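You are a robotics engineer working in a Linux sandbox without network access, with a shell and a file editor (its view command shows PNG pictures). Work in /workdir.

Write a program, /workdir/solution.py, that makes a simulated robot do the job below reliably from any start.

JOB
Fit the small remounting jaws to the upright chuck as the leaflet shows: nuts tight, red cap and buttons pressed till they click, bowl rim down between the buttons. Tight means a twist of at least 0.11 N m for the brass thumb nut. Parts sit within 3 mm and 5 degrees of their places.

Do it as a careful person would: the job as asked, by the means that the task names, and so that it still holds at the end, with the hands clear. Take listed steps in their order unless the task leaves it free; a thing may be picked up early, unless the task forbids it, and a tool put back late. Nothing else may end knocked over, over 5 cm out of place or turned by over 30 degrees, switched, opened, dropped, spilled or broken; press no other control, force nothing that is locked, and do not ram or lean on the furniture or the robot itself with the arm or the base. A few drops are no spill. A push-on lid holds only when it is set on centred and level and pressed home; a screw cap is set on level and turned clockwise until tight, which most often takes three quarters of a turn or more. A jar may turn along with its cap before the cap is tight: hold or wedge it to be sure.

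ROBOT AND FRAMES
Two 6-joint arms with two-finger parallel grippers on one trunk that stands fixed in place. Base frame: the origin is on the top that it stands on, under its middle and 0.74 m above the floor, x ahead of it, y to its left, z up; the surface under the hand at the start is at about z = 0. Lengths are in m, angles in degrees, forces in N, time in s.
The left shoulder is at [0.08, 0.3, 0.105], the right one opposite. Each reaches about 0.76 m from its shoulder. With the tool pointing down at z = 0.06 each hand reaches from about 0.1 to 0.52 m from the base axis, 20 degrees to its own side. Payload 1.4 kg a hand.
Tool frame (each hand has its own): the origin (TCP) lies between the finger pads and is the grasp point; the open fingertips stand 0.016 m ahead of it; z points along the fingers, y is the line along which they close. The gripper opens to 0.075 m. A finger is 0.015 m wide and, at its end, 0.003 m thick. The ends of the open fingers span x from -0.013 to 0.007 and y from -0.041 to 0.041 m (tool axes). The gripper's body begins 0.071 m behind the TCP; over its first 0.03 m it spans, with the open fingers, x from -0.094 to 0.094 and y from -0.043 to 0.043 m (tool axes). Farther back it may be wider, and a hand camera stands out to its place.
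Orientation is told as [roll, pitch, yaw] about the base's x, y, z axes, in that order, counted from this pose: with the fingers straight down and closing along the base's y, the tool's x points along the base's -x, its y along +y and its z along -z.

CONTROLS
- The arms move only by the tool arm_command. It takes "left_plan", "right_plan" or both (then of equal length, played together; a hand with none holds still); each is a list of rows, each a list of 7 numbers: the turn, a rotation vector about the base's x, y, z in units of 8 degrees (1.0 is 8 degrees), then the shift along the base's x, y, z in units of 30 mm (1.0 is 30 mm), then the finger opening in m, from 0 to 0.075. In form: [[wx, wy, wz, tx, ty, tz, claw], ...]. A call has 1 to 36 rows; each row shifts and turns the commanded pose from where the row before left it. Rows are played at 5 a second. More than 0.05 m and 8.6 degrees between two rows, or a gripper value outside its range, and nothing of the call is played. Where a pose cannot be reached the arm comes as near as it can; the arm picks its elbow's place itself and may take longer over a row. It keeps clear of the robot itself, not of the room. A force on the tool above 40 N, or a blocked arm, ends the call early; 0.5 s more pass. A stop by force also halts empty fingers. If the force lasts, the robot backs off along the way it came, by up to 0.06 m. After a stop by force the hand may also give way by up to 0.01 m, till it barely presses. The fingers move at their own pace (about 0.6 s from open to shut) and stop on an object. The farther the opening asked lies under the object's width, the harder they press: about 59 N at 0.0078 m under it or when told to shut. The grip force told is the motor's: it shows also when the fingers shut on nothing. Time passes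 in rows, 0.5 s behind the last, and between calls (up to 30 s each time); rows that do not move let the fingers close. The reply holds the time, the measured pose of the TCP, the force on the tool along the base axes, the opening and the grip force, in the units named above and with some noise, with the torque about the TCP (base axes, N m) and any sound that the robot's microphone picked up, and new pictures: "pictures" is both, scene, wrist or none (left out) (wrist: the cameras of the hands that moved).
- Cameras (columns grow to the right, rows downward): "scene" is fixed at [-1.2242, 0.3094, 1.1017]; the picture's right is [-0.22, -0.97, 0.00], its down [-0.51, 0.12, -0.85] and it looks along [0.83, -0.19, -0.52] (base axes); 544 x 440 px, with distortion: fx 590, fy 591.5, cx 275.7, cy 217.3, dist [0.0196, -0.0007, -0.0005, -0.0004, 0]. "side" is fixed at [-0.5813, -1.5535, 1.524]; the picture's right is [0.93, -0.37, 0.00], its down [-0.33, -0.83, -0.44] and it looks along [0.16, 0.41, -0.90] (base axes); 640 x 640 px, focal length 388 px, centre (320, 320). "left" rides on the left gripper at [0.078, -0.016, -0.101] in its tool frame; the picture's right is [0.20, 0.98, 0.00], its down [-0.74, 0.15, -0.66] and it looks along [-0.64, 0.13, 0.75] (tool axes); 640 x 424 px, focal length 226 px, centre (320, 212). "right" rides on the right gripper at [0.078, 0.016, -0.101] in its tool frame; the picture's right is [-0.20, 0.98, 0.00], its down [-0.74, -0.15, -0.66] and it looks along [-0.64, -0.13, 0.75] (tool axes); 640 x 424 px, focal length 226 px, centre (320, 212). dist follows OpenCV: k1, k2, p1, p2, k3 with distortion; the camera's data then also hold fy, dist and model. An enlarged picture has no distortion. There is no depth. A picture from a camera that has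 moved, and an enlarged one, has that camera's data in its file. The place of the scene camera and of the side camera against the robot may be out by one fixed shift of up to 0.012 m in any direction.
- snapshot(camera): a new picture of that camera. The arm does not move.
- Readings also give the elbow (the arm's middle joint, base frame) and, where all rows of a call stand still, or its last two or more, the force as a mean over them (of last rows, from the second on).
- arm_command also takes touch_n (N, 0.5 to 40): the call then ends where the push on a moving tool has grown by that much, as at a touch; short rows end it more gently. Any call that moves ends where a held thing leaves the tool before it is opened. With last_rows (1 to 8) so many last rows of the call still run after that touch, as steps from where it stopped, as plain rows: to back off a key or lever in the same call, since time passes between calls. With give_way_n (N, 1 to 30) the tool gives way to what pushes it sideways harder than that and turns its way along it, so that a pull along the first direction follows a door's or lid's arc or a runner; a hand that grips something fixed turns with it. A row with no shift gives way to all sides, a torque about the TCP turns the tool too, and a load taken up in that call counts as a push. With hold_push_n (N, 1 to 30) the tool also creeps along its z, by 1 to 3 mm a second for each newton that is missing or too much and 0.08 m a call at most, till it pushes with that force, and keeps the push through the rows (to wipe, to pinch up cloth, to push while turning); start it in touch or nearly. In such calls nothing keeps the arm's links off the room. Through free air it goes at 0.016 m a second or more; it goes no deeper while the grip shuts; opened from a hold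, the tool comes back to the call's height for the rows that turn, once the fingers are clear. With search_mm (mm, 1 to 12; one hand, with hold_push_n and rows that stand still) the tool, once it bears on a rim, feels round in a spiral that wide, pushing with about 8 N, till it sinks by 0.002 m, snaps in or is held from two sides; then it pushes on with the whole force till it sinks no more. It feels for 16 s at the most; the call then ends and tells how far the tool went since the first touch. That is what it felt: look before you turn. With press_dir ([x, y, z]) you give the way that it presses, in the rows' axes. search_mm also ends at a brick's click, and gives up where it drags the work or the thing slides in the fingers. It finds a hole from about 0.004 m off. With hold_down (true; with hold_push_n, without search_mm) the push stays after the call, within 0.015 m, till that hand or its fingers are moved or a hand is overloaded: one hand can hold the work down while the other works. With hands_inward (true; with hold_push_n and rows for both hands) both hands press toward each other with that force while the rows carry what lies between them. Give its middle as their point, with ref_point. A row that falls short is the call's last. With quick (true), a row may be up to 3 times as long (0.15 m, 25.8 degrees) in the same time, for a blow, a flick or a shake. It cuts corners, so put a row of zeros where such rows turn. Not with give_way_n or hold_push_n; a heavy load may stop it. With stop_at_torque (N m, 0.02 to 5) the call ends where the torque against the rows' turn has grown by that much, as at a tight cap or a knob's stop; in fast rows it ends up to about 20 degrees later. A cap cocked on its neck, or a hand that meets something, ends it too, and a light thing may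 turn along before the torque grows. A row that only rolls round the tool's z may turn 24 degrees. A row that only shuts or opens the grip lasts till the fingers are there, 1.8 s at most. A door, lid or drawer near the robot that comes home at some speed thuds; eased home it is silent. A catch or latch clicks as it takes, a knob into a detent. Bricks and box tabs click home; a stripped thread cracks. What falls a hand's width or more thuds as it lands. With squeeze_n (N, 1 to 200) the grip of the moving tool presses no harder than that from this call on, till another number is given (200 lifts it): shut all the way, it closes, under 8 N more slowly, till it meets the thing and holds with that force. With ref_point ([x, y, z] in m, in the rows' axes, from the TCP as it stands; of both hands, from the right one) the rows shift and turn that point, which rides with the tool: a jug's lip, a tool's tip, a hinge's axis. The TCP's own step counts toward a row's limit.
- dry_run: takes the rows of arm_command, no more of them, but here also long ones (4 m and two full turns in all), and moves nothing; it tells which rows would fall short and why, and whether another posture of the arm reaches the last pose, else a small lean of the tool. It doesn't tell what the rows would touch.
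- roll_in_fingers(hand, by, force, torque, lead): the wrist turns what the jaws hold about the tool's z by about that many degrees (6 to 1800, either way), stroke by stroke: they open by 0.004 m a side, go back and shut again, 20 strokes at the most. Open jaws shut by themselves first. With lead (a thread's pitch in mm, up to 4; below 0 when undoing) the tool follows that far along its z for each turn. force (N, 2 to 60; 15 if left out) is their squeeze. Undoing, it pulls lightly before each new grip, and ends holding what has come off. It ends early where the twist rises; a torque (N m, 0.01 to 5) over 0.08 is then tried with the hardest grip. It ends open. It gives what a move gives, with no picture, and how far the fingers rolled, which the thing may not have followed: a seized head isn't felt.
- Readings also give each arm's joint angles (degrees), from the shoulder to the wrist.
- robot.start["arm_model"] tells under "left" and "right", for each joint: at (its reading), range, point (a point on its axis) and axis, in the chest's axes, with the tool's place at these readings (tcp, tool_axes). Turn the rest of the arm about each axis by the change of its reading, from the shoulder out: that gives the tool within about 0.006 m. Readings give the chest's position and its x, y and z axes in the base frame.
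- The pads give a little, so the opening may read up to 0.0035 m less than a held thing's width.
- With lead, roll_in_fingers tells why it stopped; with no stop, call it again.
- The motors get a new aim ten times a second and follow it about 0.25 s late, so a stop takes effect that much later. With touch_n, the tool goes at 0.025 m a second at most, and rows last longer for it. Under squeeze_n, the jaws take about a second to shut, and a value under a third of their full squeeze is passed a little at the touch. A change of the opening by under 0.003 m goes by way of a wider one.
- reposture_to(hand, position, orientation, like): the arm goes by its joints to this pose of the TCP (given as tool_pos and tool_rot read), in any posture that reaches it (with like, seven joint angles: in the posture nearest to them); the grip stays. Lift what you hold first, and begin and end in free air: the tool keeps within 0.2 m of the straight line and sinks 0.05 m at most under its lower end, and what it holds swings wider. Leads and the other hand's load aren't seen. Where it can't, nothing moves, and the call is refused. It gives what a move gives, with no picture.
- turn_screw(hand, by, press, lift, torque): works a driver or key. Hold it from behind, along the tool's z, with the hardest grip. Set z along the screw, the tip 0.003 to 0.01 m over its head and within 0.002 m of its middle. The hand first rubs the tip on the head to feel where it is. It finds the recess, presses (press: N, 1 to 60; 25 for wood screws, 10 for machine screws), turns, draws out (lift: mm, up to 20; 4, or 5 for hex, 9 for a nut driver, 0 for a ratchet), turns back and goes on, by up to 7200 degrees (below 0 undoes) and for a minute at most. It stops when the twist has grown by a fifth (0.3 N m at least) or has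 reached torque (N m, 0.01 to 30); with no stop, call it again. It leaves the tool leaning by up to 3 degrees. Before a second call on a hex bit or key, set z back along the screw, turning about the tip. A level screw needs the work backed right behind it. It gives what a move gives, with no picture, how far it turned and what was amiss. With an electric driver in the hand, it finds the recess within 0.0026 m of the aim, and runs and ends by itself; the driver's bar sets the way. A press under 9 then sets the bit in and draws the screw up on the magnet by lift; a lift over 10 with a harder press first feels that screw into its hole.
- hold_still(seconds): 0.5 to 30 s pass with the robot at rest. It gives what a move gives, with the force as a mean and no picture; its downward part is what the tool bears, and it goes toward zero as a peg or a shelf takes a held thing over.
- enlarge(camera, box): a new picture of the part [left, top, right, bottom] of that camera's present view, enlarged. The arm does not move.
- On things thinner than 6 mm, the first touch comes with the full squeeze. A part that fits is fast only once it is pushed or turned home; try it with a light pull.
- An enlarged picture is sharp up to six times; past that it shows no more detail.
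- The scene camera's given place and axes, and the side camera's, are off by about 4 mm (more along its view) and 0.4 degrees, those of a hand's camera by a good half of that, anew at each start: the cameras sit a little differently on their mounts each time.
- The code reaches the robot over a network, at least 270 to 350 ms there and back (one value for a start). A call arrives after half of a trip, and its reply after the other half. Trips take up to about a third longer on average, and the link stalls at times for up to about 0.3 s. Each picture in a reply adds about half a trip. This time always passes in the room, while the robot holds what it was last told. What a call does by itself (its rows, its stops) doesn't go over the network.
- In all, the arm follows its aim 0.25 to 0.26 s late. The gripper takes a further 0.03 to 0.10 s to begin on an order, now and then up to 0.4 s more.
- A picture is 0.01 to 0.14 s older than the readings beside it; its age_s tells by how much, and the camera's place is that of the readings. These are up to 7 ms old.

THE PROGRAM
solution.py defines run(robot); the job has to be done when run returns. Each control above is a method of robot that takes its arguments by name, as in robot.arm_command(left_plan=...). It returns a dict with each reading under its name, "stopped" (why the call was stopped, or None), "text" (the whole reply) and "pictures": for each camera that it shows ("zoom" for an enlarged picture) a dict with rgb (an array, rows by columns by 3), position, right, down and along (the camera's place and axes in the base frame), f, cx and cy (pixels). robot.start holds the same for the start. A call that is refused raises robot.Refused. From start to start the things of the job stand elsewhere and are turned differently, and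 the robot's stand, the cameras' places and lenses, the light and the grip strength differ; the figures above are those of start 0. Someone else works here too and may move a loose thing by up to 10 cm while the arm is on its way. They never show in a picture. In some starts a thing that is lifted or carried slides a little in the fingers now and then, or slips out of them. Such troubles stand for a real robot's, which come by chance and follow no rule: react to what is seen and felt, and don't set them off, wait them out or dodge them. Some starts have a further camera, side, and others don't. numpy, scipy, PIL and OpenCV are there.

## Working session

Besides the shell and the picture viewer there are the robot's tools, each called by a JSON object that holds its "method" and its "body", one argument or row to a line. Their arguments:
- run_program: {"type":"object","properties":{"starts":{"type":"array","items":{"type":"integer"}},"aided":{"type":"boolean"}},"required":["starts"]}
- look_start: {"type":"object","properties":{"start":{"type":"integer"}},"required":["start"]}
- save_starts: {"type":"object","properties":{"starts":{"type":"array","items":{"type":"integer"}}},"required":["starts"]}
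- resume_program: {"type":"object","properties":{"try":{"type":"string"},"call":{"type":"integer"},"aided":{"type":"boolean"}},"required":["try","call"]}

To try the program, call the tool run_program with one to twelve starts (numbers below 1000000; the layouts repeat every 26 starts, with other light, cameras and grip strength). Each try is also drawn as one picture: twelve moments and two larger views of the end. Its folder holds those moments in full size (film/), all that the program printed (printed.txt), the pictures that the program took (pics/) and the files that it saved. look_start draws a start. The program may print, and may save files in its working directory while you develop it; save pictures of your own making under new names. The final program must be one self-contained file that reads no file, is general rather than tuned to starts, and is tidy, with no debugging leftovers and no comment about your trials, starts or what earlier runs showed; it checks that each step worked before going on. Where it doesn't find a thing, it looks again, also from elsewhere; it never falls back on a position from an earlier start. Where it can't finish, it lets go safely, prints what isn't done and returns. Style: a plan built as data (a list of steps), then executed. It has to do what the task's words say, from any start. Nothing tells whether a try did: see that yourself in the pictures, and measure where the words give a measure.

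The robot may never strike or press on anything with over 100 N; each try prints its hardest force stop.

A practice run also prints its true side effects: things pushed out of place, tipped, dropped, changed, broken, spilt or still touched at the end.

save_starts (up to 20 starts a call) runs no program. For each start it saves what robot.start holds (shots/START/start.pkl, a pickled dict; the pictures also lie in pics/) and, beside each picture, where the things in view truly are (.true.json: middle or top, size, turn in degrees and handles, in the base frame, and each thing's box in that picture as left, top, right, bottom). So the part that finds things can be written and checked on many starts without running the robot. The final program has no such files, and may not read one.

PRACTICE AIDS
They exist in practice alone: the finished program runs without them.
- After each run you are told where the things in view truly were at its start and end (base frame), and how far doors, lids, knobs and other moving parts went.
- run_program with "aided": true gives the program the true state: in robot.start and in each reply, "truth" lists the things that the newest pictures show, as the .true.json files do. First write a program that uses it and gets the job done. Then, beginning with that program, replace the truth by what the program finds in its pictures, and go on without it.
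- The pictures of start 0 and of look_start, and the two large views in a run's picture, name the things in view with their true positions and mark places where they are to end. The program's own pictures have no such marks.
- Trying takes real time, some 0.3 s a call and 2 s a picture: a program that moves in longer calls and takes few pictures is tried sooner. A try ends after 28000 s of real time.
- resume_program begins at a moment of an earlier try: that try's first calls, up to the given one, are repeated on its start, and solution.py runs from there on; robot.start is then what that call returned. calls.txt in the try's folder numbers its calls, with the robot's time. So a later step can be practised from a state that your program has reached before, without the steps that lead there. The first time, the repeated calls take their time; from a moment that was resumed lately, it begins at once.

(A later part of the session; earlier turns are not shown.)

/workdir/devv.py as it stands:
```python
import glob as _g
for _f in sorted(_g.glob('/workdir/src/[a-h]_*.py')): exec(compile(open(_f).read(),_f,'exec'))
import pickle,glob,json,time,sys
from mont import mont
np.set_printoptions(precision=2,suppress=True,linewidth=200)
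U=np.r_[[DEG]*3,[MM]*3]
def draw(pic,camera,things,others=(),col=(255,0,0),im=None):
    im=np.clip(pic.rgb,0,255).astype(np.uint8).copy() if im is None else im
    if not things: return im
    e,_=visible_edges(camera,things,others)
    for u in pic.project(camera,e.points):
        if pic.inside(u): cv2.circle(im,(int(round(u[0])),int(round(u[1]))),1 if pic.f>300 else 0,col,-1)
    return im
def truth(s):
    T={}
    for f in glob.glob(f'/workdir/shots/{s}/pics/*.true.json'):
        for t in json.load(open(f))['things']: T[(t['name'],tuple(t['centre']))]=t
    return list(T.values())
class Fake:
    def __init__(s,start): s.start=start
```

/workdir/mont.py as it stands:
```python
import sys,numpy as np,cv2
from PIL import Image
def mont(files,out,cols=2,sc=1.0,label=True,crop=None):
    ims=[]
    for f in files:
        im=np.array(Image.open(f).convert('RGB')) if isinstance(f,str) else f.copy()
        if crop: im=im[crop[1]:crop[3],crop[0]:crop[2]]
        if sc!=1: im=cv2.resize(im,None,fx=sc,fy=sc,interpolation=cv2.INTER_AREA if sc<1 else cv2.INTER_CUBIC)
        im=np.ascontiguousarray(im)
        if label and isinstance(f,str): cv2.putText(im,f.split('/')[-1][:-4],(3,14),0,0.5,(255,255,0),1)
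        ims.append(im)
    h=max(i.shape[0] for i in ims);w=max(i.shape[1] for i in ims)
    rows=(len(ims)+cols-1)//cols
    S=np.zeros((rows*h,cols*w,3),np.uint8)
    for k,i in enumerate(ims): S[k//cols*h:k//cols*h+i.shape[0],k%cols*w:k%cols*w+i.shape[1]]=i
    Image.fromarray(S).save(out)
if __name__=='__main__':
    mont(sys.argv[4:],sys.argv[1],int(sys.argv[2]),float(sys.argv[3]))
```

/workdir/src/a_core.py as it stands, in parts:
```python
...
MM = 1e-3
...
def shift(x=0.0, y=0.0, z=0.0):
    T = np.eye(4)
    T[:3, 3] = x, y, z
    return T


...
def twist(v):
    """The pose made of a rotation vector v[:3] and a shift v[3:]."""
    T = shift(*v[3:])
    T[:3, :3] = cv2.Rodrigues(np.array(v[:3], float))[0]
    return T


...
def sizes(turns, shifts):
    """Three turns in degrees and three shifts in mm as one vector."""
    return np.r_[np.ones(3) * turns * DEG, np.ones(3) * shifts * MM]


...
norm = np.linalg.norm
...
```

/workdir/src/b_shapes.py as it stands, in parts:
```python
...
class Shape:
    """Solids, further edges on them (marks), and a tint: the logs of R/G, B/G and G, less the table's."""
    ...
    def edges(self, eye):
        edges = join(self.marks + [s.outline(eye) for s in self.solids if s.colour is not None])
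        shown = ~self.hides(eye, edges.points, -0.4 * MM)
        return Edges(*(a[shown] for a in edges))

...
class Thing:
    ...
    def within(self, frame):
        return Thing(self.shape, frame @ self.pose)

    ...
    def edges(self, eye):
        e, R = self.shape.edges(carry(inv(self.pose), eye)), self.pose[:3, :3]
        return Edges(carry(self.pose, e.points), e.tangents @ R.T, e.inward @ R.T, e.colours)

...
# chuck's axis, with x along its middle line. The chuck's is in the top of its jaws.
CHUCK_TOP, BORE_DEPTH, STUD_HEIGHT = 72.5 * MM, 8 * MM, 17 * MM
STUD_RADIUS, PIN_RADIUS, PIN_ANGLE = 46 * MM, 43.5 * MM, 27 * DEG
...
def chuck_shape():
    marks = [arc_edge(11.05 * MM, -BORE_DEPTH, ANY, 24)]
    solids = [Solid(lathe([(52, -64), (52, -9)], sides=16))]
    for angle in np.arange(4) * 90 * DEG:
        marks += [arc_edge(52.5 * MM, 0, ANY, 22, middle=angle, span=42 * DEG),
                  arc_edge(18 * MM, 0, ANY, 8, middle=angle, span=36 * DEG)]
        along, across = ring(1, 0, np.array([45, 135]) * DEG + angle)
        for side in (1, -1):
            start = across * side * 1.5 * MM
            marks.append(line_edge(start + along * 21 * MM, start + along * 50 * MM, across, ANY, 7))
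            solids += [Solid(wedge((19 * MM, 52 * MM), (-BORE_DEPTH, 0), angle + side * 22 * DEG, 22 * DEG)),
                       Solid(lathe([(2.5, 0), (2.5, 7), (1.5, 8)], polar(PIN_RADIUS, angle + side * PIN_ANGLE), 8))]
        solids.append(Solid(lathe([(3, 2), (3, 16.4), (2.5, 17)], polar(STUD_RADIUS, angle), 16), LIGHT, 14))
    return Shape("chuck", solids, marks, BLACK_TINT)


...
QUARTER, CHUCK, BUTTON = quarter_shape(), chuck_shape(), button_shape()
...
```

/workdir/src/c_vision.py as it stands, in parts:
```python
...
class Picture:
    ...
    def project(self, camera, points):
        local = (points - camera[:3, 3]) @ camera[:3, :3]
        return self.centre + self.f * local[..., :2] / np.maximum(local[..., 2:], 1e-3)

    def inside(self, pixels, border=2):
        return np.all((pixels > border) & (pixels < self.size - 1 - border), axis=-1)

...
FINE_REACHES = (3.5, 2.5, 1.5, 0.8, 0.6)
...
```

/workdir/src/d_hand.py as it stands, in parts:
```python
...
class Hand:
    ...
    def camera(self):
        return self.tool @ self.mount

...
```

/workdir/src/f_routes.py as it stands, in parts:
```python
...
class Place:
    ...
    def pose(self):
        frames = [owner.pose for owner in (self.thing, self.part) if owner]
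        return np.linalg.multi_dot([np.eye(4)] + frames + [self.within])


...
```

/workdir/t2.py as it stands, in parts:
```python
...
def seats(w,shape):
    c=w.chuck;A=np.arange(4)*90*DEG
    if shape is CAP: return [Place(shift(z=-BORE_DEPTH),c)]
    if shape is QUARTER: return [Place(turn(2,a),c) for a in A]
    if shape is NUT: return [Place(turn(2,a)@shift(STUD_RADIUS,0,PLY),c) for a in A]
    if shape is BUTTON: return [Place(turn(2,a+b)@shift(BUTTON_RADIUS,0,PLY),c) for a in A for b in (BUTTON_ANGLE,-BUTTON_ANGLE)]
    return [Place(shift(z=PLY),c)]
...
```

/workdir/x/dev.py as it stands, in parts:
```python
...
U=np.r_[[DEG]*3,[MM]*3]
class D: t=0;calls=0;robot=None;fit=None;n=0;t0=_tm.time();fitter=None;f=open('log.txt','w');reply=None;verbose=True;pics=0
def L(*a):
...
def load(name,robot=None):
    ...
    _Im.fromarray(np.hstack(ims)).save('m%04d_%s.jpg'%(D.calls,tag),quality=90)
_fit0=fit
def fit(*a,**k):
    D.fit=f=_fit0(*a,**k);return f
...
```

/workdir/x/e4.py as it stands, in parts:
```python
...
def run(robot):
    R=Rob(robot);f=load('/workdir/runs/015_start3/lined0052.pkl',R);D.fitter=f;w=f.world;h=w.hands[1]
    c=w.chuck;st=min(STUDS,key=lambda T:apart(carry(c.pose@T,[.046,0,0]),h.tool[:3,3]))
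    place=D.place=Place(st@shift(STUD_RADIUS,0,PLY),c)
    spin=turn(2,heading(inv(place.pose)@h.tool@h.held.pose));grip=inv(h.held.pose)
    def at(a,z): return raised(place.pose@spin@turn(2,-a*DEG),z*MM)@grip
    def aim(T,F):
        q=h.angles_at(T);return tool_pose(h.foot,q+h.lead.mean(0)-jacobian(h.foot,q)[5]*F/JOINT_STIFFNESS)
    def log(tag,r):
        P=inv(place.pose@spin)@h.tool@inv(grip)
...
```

```bash
cd /workdir && cat runs/021*/log.txt | cut -c1-300 | head -90
```

```text
 137.8 #1   press 3 F [0.32, -0.75, 1.75] off [-0.54  0.33  0.61 -0.64  6.2 ]
 137.8 #1 press off [ 0.77 -0.45  6.2 ] yaw -0.1 lag [-0.15  0.75  0.34 -0.18  0.43  0.31] M [0.03, -0.02, -0.05] F [-0.8, -0.6, 1.5] op 0.0208 50.1 [(0.097, -96.0, 0)] [(0.078, 90.0, 4)]
 141.7 #2 turn off [-0.58 -0.11  5.32] yaw -111.2 lag [-0.05  0.01  0.98 -0.   -0.5  -0.66] M [-0.15, -0.01, 0.07] F [1.9, 2.2, 3.0] op 0.0207 51.5 [(0.097, 154.0, 0)] [(0.078, 90.0, 4)]
 145.6 #3 back off [1.82 4.85 5.45] yaw 111.9 lag [-0.15 -0.64  0.32  0.75  0.14  0.3 ] M [-0.01, 0.0, -0.03] F [1.5, 1.7, 1.3] op 0.0417 0.0 [(0.097, 154.0, 0)] [(0.078, 90.0, 4)]
 150.5 #4 stroke 0 off [-0.29 -0.37  4.4 ] yaw -111.3 lag [-0.04 -0.44  0.37 -0.13 -0.13 -0.63] M [0.01, -0.11, -0.01] F [-0.3, 0.3, -0.6] op 0.0217 10.7 [(0.096, -68.0, 0)] [(0.078, 90.0, 4)]
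 154.2 #5 back off [2.94 4.62 6.12] yaw 111.4 lag [-0.04 -0.58  0.52  0.64  0.27  0.7 ] M [0.04, -0.02, -0.02] F [0.9, 0.9, 0.7] op 0.0414 0.0 [(0.096, -68.0, 0)] [(0.078, 90.0, 4)]
 158.8 #6 stroke 1 off [-0.75  0.61  4.57] yaw -111.0 lag [-0.09 -0.52  0.61 -0.22 -0.33 -0.87] M [-0.04, 0.01, 0.01] F [0.0, 1.4, 1.5] op 0.0209 11.0 [(0.095, 70.0, 0)] [(0.078, 90.0, 4)]
 166.3 #7 stroke 2 off [-1.33  1.28  3.99] yaw -111.1 lag [-0.35 -0.68  0.79 -0.37 -0.25 -0.51] M [-0.1, 0.05, 0.05] F [1.9, 1.7, 2.7] op 0.0214 9.8 [(0.095, -149.0, 0)] [(0.078, 90.0, 4)]
 173.8 #8 stroke 3 off [-1.21  0.91  2.42] yaw -111.1 lag [-0.   -0.85  0.68 -0.29 -0.63 -0.84] M [-0.06, 0.07, -0.01] F [1.4, 1.1, 2.5] op 0.0213 13.0 [(0.094, -13.0, 0)] [(0.078, 90.0, 4)]
 181.2 #9 stroke 4 off [-1.21  1.09  2.84] yaw -111.3 lag [-0.19 -0.49  0.6  -0.23 -0.42 -0.47] M [-0.11, 0.02, 0.0] F [1.1, 1.2, 2.8] op 0.0214 12.7 [(0.094, 127.0, 0)] [(0.078, 90.0, 4)]
 188.8 #10 stroke 5 off [-1.15  0.71  1.67] yaw -111.2 lag [-0.09 -0.95  0.91 -0.58 -0.46 -0.65] M [-0.01, -0.09, 0.0] F [0.1, 0.9, 2.0] op 0.0218 10.6 [(0.093, -94.0, 0)] [(0.078, 90.0, 4)]
 196.2 #11 stroke 6 off [-1.86  1.46  1.2 ] yaw -111.1 lag [-0.12 -0.83  0.8  -0.41 -0.72 -0.72] M [-0.01, -0.05, 0.08] F [-1.4, 0.4, 0.7] op 0.021 10.5 [(0.092, 41.0, 0)] [(0.078, 90.0, 4)]
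 203.7 #12 stroke 7 off [-1.46  0.98  0.81] yaw -111.1 lag [-0.15 -0.75  0.8  -0.45 -0.5  -0.7 ] M [0.0, 0.02, 0.04] F [0.6, 0.5, 3.0] op 0.0214 6.6 [(0.092, -179.0, 0)] [(0.078, 90.0, 3)]
 211.2 #13 stroke 8 off [-1.08  1.01 -0.33] yaw -111.0 lag [ 0.06 -1.08  0.98 -0.54 -0.68 -0.99] M [-0.02, 0.02, 0.03] F [0.4, 1.1, 1.6] op 0.0212 13.7 [(0.091, -43.0, 0)] [(0.078, 90.0, 1)]
 218.6 #14 stroke 9 off [ 1.65 -2.54 -1.1 ] yaw -111.0 lag [ 0.   -1.07  0.96 -0.82  0.7  -0.96] M [0.0, -0.05, 0.05] F [-0.1, 0.1, 2.4] op 0.0212 7.8 [(0.091, -118.0, 0)] [(0.078, 90.0, 0)]
 226.1 #15 stroke 10 off [ 1.64 -2.6  -0.93] yaw -110.8 lag [-0.02 -1.29  1.21 -1.06  0.74 -1.13] M [-0.01, -0.04, 0.03] F [0.1, -0.4, 2.2] op 0.0213 9.4 [(0.091, -124.0, 0)] [(0.078, 90.0, 0)]
 233.6 #16 stroke 11 off [ 0.82 -1.6  -1.64] yaw -110.7 lag [ 0.05 -1.16  0.89 -0.62  0.28 -1.29] M [0.01, -0.1, 0.05] F [0.0, -0.3, 1.3] op 0.021 8.4 [(0.091, -126.0, 0)] [(0.078, 90.0, 0)]
 241.0 #17 stroke 12 off [ 1.3  -2.04 -1.53] yaw -110.7 lag [ 0.03 -1.1   0.87 -0.63  0.5  -1.28] M [0.02, -0.06, 0.08] F [-0.9, -1.8, 0.6] op 0.021 7.6 [(0.091, -127.0, 0)] [(0.078, 90.0, 0)]
 241.0 #17 dumped
 246.1 #18 shut 10 off [ 0.14 -0.13  0.79] yaw 19.6 lag [ 0.05 -0.49  0.42 -0.52 -0.03  0.39] M [-0.07, -0.08, 0.02] F [-1.2, -0.9, 0.0] op 0.0207 13.6 [(0.091, -127.0, 0)] [(0.078, 90.0, 0)]
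 247.6 #19   turn -18 off [ 0.57 -0.52  0.7 ] yaw 19.2 lag [ 0.01 -0.41  0.31 -0.52 -0.12 -1.17] M [-0.02, -0.06, 0.12] F [-1.0, -2.0, -0.6] op 0.0207 13.9 [(0.091, -127.0, 0)] [(0.078, 90.0, 0)]
 249.5 #20   turn -16 off [ 0.7  -0.39  0.71] yaw 17.4 lag [-0.13 -0.49  0.39 -0.55  0.07 -1.24] M [0.05, -0.01, 0.13] F [-2.0, -2.6, 0.3] op 0.0212 10.1 [(0.091, -127.0, 0)] [(0.078, 90.0, 0)]
 251.0 #21   turn -14 off [ 0.83 -0.2   0.79] yaw 15.7 lag [-0.24 -0.39  0.31 -0.43  0.19 -1.43] M [0.04, 0.0, 0.09] F [-1.5, -1.2, -0.8] op 0.0212 11.1 [(0.091, -127.0, 0)] [(0.078, 90.0, 0)]
 252.5 #22   turn -10 off [1.05 0.33 0.91] yaw 11.6 lag [-0.3  -0.59  0.55 -0.53  0.28 -1.29] M [-0.05, -0.01, 0.13] F [0.9, 0.0, -0.9] op 0.0213 11.2 [(0.091, -127.0, 0)] [(0.078, 90.0, 0)]
 254.0 #23   turn 0 off [1.87 1.74 1.05] yaw 1.6 lag [-0.27 -0.61  0.64 -0.22  0.26 -1.24] M [0.07, 0.03, 0.06] F [-0.2, -1.5, 0.1] op 0.0212 10.5 [(0.091, -127.0, 0)] [(0.078, 90.0, 0)]
 260.9 #25 shut 15 off [ 0.28 -0.64  1.71] yaw 19.7 lag [ 0.25 -0.45  0.58 -0.8  -0.24  0.19] M [0.08, 0.04, 0.09] F [-0.8, -1.1, -0.8] op 0.0208 13.2 [(0.091, -127.0, 0)] [(0.078, 90.0, 0)]
 262.4 #26   turn -18 off [ 0.44 -0.81  1.81] yaw 19.4 lag [ 0.13 -0.38  0.54 -0.84 -0.34 -1.39] M [0.02, 0.03, 0.17] F [-0.5, -0.9, -0.8] op 0.0208 12.8 [(0.091, -127.0, 0)] [(0.078, 90.0, 0)]
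 263.9 #27   turn -16 off [ 0.44 -1.01  1.82] yaw 17.9 lag [-0.01 -0.37  0.52 -0.87 -0.18 -1.75] M [-0.04, -0.05, 0.14] F [-0.8, -1.1, -0.6] op 0.0209 13.5 [(0.091, -127.0, 0)] [(0.078, 90.0, 0)]
 265.4 #28   turn -14 off [ 0.7  -1.56  1.95] yaw 15.9 lag [ 0.   -0.46  0.62 -1.04 -0.06 -1.78] M [0.05, -0.03, 0.15] F [-1.6, -1.8, 0.0] op 0.0209 13.9 [(0.091, -127.0, 0)] [(0.078, 90.0, 0)]
 266.9 #29   turn -10 off [ 0.46 -2.48  1.77] yaw 11.8 lag [ 0.02 -0.33  0.43 -1.03 -0.   -1.71] M [-0.07, -0.05, 0.15] F [-1.7, -1.2, -0.1] op 0.0217 14.0 [(0.091, -127.0, 0)] [(0.078, 90.0, 0)]
 268.3 #30   turn 0 off [-0.77 -3.17  1.79] yaw 1.2 lag [-0.11 -0.28  0.36 -1.17  0.1  -1.01] M [0.09, 0.06, 0.05] F [0.2, -2.8, 0.7] op 0.0213 13.4 [(0.091, -127.0, 0)] [(0.078, 90.0, 0)]
 274.9 #32 shut 20 off [ 0.06 -0.95  0.92] yaw 19.6 lag [ 0.23 -0.48  0.42 -0.7  -0.2   0.31] M [-0.1, -0.1, 0.05] F [-0.9, -0.5, -0.1] op 0.0205 19.9 [(0.091, -127.0, 0)] [(0.078, 90.0, 0)]
 276.4 #33   turn -18 off [ 0.22 -1.12  0.93] yaw 19.3 lag [ 0.11 -0.41  0.35 -0.72 -0.29 -1.27] M [-0.01, -0.03, 0.1] F [0.0, -0.8, -0.2] op 0.0205 19.5 [(0.091, -127.0, 0)] [(0.078, 90.0, 0)]
 277.9 #34   turn -16 off [ 0.69 -1.68  1.04] yaw 18.0 lag [ 0.07 -0.38  0.34 -0.78 -0.17 -1.93] M [-0.05, -0.05, 0.2] F [-0.4, -0.6, -0.3] op 0.0205 19.7 [(0.091, -127.0, 0)] [(0.078, 90.0, 0)]
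 279.4 #35   turn -14 off [ 0.74 -1.99  1.05] yaw 15.9 lag [-0.02 -0.37  0.32 -0.81  0.03 -1.85] M [-0.03, 0.0, 0.21] F [-0.4, -1.9, -0.4] op 0.0207 20.0 [(0.091, -128.0, 0)] [(0.078, 90.0, 0)]
 280.8 #36   turn -10 off [ 0.4  -2.35  1.17] yaw 12.0 lag [-0.15 -0.32  0.29 -0.86  0.19 -1.73] M [-0.02, 0.0, 0.15] F [-0.2, -1.1, 0.1] op 0.0212 21.2 [(0.091, -128.0, 0)] [(0.078, 90.0, 0)]
 282.3 #37   turn 0 off [-0.71 -3.65  1.01] yaw 2.0 lag [-0.31 -0.31  0.21 -1.09  0.34 -1.6 ] M [-0.05, -0.06, 0.08] F [-1.5, -2.0, -0.4] op 0.0211 20.5 [(0.091, -128.0, 0)] [(0.078, 90.0, 0)]
 288.6 #39 shut 30 off [-0.11 -0.66  1.41] yaw 19.6 lag [ 0.19 -0.41  0.47 -0.72 -0.23  0.35] M [-0.14, -0.15, 0.05] F [-0.6, 0.1, 0.0] op 0.0208 29.4 [(0.091, -128.0, 0)] [(0.078, 90.0, 0)]
 290.1 #40   turn -18 off [ 0.06 -0.83  1.41] yaw 19.3 lag [ 0.07 -0.35  0.41 -0.74 -0.32 -1.23] M [-0.02, 0.02, 0.16] F [-0.4, -1.2, 0.4] op 0.0208 28.6 [(0.091, -128.0, 0)] [(0.078, 90.0, 0)]
 291.6 #41   turn -16 off [ 0.67 -0.89  1.61] yaw 18.5 lag [-0.01 -0.32  0.43 -0.76 -0.27 -2.35] M [0.02, 0.06, 0.24] F [0.6, -0.4, 0.3] op 0.0208 29.7 [(0.091, -128.0, 0)] [(0.078, 90.0, 0)]
 293.1 #42   turn -14 off [ 0.7  -0.96  1.52] yaw 16.9 lag [-0.09 -0.38  0.46 -0.8  -0.21 -2.67] M [0.09, 0.15, 0.28] F [-0.9, -2.3, -0.2] op 0.0208 30.0 [(0.091, -129.0, 0)] [(0.078, 90.0, 0)]
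 294.6 #43   turn -10 off [ 0.82 -1.38  1.63] yaw 12.6 lag [-0.32 -0.3   0.39 -0.76  0.29 -2.26] M [0.05, 0.15, 0.26] F [0.5, -1.8, -0.7] op 0.0208 30.5 [(0.091, -129.0, 0)] [(0.078, 90.0, 0)]
 296.1 #44   turn 0 off [ 0.39 -1.55  1.42] yaw 2.0 lag [-0.11 -0.23  0.28 -0.65  0.01 -1.8 ] M [0.09, -0.01, 0.16] F [-1.1, -1.7, 0.0] op 0.0211 31.1 [(0.091, -129.0, 0)] [(0.078, 90.0, 0)]
 302.2 #46 shut 45 off [-0.38 -1.82  1.72] yaw 19.5 lag [ 0.17 -0.22  0.33 -0.83 -0.09  0.46] M [-0.03, -0.09, 0.02] F [-1.8, -2.1, 0.0] op 0.0205 44.4 [(0.091, -129.0, 0)] [(0.078, 90.0, 0)]
 303.7 #47   turn -18 off [-0.24 -1.89  1.72] yaw 19.2 lag [ 0.04 -0.17  0.28 -0.85 -0.18 -1.1 ] M [0.03, -0.03, 0.11] F [-1.0, -1.6, 0.2] op 0.0205 44.4 [(0.091, -129.0, 0)] [(0.078, 90.0, 0)]
 305.2 #48   turn -16 off [ 0.74 -2.43  1.73] yaw 18.5 lag [ 0.13 -0.13  0.24 -0.86 -0.26 -2.49] M [0.03, -0.01, 0.26] F [-0.6, -1.1, -0.7] op 0.0205 44.0 [(0.091, -129.0, 0)] [(0.078, 90.0, 0)]
 306.7 #49   turn -14 off [ 0.76 -2.29  1.72] yaw 16.9 lag [-0.02 -0.1   0.21 -0.81 -0.13 -2.84] M [0.09, 0.23, 0.26] F [0.0, -2.0, -0.1] op 0.0205 44.4 [(0.091, -130.0, 0)] [(0.078, 90.0, 0)]
 308.1 #50   turn -10 off [ 0.78 -2.61  1.73] yaw 13.7 lag [-0.35 -0.03  0.13 -0.77  0.28 -3.32] M [0.12, 0.18, 0.38] F [-0.8, -2.2, -0.8] op 0.0207 44.7 [(0.091, -131.0, 0)] [(0.078, 90.0, 0)]
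 309.6 #51   turn 0 off [-0.49 -3.58  1.76] yaw 3.7 lag [-0.33  0.05  0.04 -0.9   0.06 -3.27] M [-0.11, -0.04, 0.39] F [-1.3, -2.1, 0.0] op 0.021 45.6 [(0.091, -134.0, 0)] [(0.078, 90.0, 0)]
 315.4 #53 shut 200 off [-0.46 -1.39  1.73] yaw 19.3 lag [ 0.26 -0.36  0.48 -0.89 -0.27  0.57] M [0.05, 0.13, -0.07] F [-0.1, -1.3, 0.0] op 0.0205 50.4 [(0.091, -134.0, 0)] [(0.078, 90.0, 0)]
 316.9 #54   turn -18 off [-0.18 -1.62  1.73] yaw 19.0 lag [ 0.17 -0.29  0.41 -0.91 -0.36 -1.03] M [-0.02, -0.26, 0.1] F [-0.6, -1.7, -0.1] op 0.0205 51.3 [(0.091, -134.0, 0)] [(0.078, 90.0, 0)]
 318.4 #55   turn -16 off [ 0.4  -1.81  1.73] yaw 17.8 lag [ 0.13 -0.25  0.36 -0.87 -0.28 -1.79] M [-0.05, -0.23, 0.21] F [-1.2, -0.6, -0.2] op 0.0205 50.8 [(0.091, -134.0, 0)] [(0.078, 90.0, 0)]
 319.9 #56   turn -14 off [ 0.64 -1.72  1.63] yaw 16.2 lag [ 0.02 -0.23  0.33 -0.79 -0.14 -2.09] M [-0.12, 0.11, 0.22] F [0.6, 0.0, -0.5] op 0.0201 51.3 [(0.091, -134.0, 0)] [(0.078, 90.0, 0)]
 321.4 #57   turn -10 off [ 0.83 -1.48  1.52] yaw 13.3 lag [-0.21 -0.23  0.3  -0.7   0.   -2.96] M [0.17, 0.11, 0.29] F [-0.7, -1.0, -0.4] op 0.0201 51.1 [(0.091, -135.0, 0)] [(0.078, 90.0, 0)]
 322.8 #58   turn 0 off [ 0.74 -1.06  1.59] yaw 4.8 lag [-0.49 -0.16  0.27 -0.53  0.03 -4.21] M [0.07, -0.01, 0.51] F [0.1, -1.9, -0.2] op 0.0207 51.1 [(0.091, -141.0, 0)] [(0.078, 90.0, 0)]
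```

```bash
cd /workdir
cat > t5.py <<'EOF'
from devv import *
exec(open('x/dev.py').read().split('_fit0=fit')[0].replace("open('log.txt','w')","sys.stdout"))
for fn in ['runs/015_start3/lined0023.pkl','runs/015_start3/lined0052.pkl','runs/015_start3/lined0085.pkl','runs/015_start6/lined0033.pkl']:
    f=load(fn);w=f.world;h=[h for h in w.hands if h.held][0];c=w.chuck
    body=Shape('b',[s for s in CHUCK.solids if s.colour is None],CHUCK.marks)
    oth=h.body()+[p.within(c.pose) for p in w.fitted]
    th=[Thing(body,c.pose)]+[p.within(c.pose) for p in w.fitted]
    r=fit(h.pictures,h.camera,th,h.body(),c.pose,np.diag(sizes(.3,1)**2),FINE_REACHES)
    P=c.pose@twist(r.change);print(fn,r.quality,r.count,r.change/U)
    for s in CHUCK.solids:
        if s.colour is None: continue
        t=Thing(Shape('s',[s]),P)
        r=fit(h.pictures,h.camera,[t],oth,P@shift(*s.centre),np.diag(sizes(.01,[.2,.2,2])**2),FINE_REACHES)
        print('   stud',r.quality,r.count,r.change[3:]/MM)
EOF
python3 t5.py
```

```text
runs/015_start3/lined0023.pkl 0.84251968503937 107 [ 0.01  0.23 -0.1  -0.2   0.27  0.39]
   stud 0.2857142857142857 4 [ 0.01  0.03 -1.28]
   stud 0.7857142857142857 11 [-0.13 -0.16 -1.22]
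   stud 0.0 0 [0. 0. 0.]
   stud 0.0 0 [0. 0. 0.]
runs/015_start3/lined0052.pkl 0.8842592592592593 191 [-0.04 -0.05 -0.01  0.07 -0.05 -0.08]
   stud 0.0 0 [0. 0. 0.]
   stud 0.375 3 [-0.03  0.03 -1.12]
   stud 0.0 0 [0. 0. 0.]
   stud 0.7857142857142857 11 [-0.01  0.1  -0.08]
runs/015_start3/lined0085.pkl 0.8761904761904762 184 [ 0.02  0.05 -0.03 -0.03 -0.09 -0.07]
   stud 0.0 0 [0. 0. 0.]
   stud 0.5 4 [-0.01 -0.   -1.11]
   stud 0.0 0 [0. 0. 0.]
   stud 0.9285714285714286 13 [-0.01  0.06 -0.96]
runs/015_start6/lined0033.pkl 0.8503937007874016 108 [-0.04  0.1  -0.16 -0.1   0.19  0.22]
   stud 0.2857142857142857 4 [ 0.02  0.04 -1.23]
   stud 0.7857142857142857 11 [-0.11 -0.12 -1.12]
   stud 0.0 0 [0. 0. 0.]
   stud 0.0 0 [0. 0. 0.]
```

View /workdir/runs/015_start3/m0052_lined.jpg

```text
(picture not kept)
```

```bash
cd /workdir && cat >> t5.py <<'EOF'
ims=[]
for fn in ['runs/015_start3/lined0023.pkl','runs/015_start3/lined0085.pkl','runs/015_start6/lined0033.pkl']:
    f=load(fn);w=f.world;h=[h for h in w.hands if h.held][0];c=w.chuck
    body=Shape('b',[s for s in CHUCK.solids if s.colour is None],CHUCK.marks)
    th=[Thing(body,c.pose)]+[p.within(c.pose) for p in w.fitted]
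    r=fit(h.pictures,h.camera,th,h.body(),c.pose,np.diag(sizes(.3,1)**2),FINE_REACHES)
    P=c.pose@twist(r.change)
    for s in CHUCK.solids:
        if s.colour is None: continue
        t=Thing(Shape('s',[s]),P)
        for p in h.pictures[::-1]:
            u=p.project(h.camera,t.centre)
            if p.inside(u,10): break
        R=int(14*MM*p.f/norm(t.centre-h.camera[:3,3]));k=300/(2*R)
        M=np.array([[k,0,150-k*u[0]],[0,k,150-k*u[1]]]);im=cv2.warpAffine(np.clip(p.rgb*1.3,0,255).astype(np.uint8),M,(300,300),flags=cv2.INTER_CUBIC)
        for v in p.project(h.camera,t.edges(h.camera[:3,3]).points): cv2.circle(im,tuple(int(a) for a in k*(v-u)+150),2,(255,0,255),-1)
        ims.append(im)
_Im.fromarray(np.vstack([np.hstack(ims[i:i+4]) for i in (0,4,8)])).save('v/studs.png')
EOF
python3 t5.py >/dev/null
```

```text
(no output)
```

View /workdir/v/studs.png

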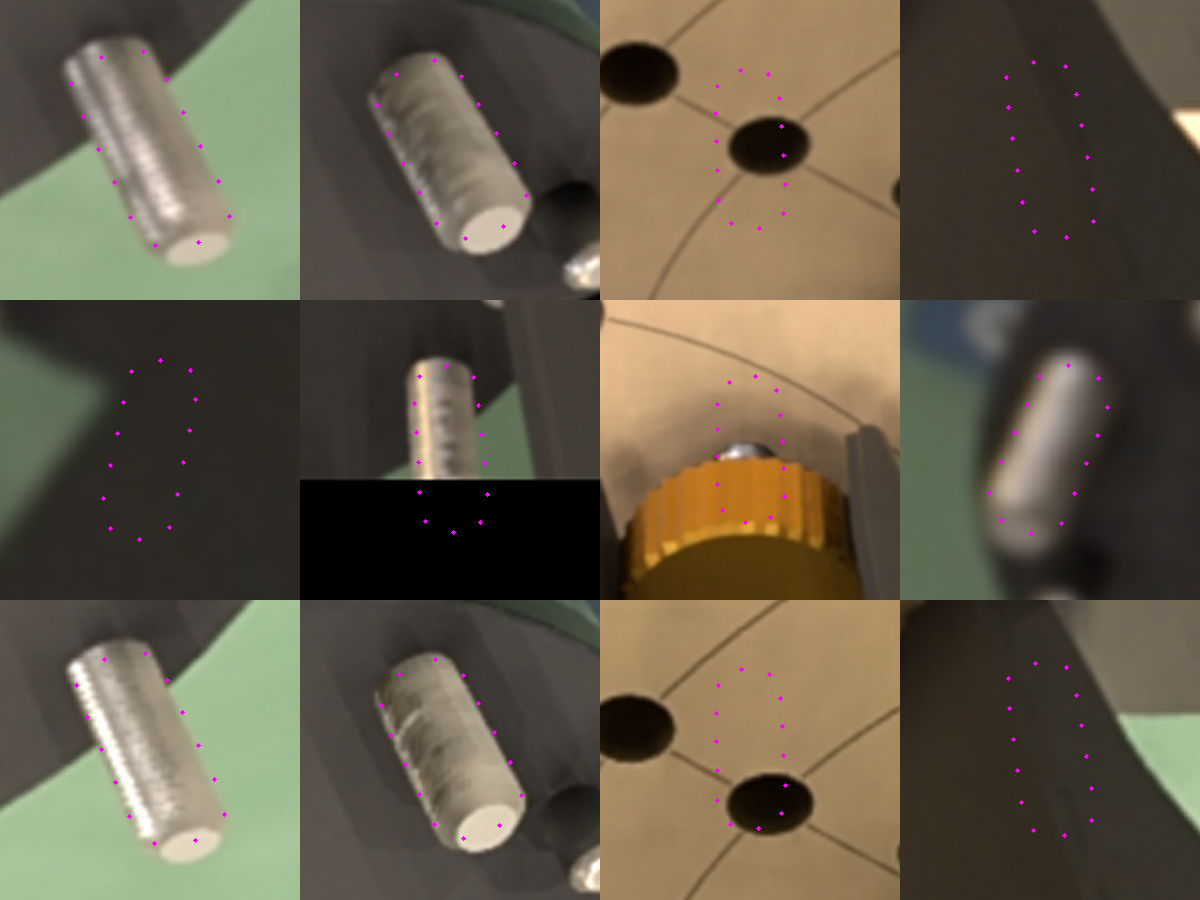

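```bash
cd /workdir && sed -i 's/lathe(\[(3, 2), (3, 16.4), (2.5, 17)\], polar(STUD_RADIUS, angle), 16), LIGHT, 14)/lathe([(3, 0), (3, 18.8), (2.1, 20)], polar(STUD_RADIUS, angle), 16), LIGHT, 18)/; s/72.5 \* MM, 8 \* MM, 17 \* MM/72.5 * MM, 8 * MM, 20 * MM/' src/b_shapes.py && python3 t5.py
```

```text
runs/015_start3/lined0023.pkl 0.84251968503937 107 [ 0.01  0.23 -0.1  -0.2   0.27  0.39]
   stud 0.3333333333333333 6 [0.02 0.01 0.37]
   stud 0.8333333333333334 15 [-0.13 -0.17 -0.94]
   stud 0.0 0 [0. 0. 0.]
   stud 0.0 0 [0. 0. 0.]
runs/015_start3/lined0052.pkl 0.8842592592592593 191 [-0.04 -0.05 -0.01  0.07 -0.05 -0.08]
   stud 0.0 0 [0. 0. 0.]
   stud 0.6 6 [-0.08  0.1   0.14]
   stud 0.0 0 [0. 0. 0.]
   stud 0.7222222222222222 13 [-0.01  0.08 -0.64]
runs/015_start3/lined0085.pkl 0.8761904761904762 184 [ 0.02  0.05 -0.03 -0.03 -0.09 -0.07]
   stud 0.0 0 [0. 0. 0.]
   stud 0.4 4 [0.   0.   0.28]
   stud 0.0 0 [0. 0. 0.]
   stud 0.7777777777777778 14 [-0.01  0.06 -0.58]
runs/015_start6/lined0033.pkl 0.8503937007874016 108 [-0.04  0.1  -0.16 -0.1   0.19  0.22]
   stud 0.3333333333333333 6 [0.04 0.04 0.36]
   stud 0.7777777777777778 14 [-0.09 -0.12 -1.  ]
   stud 0.0 0 [0. 0. 0.]
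   stud 0.0 0 [0. 0. 0.]
```

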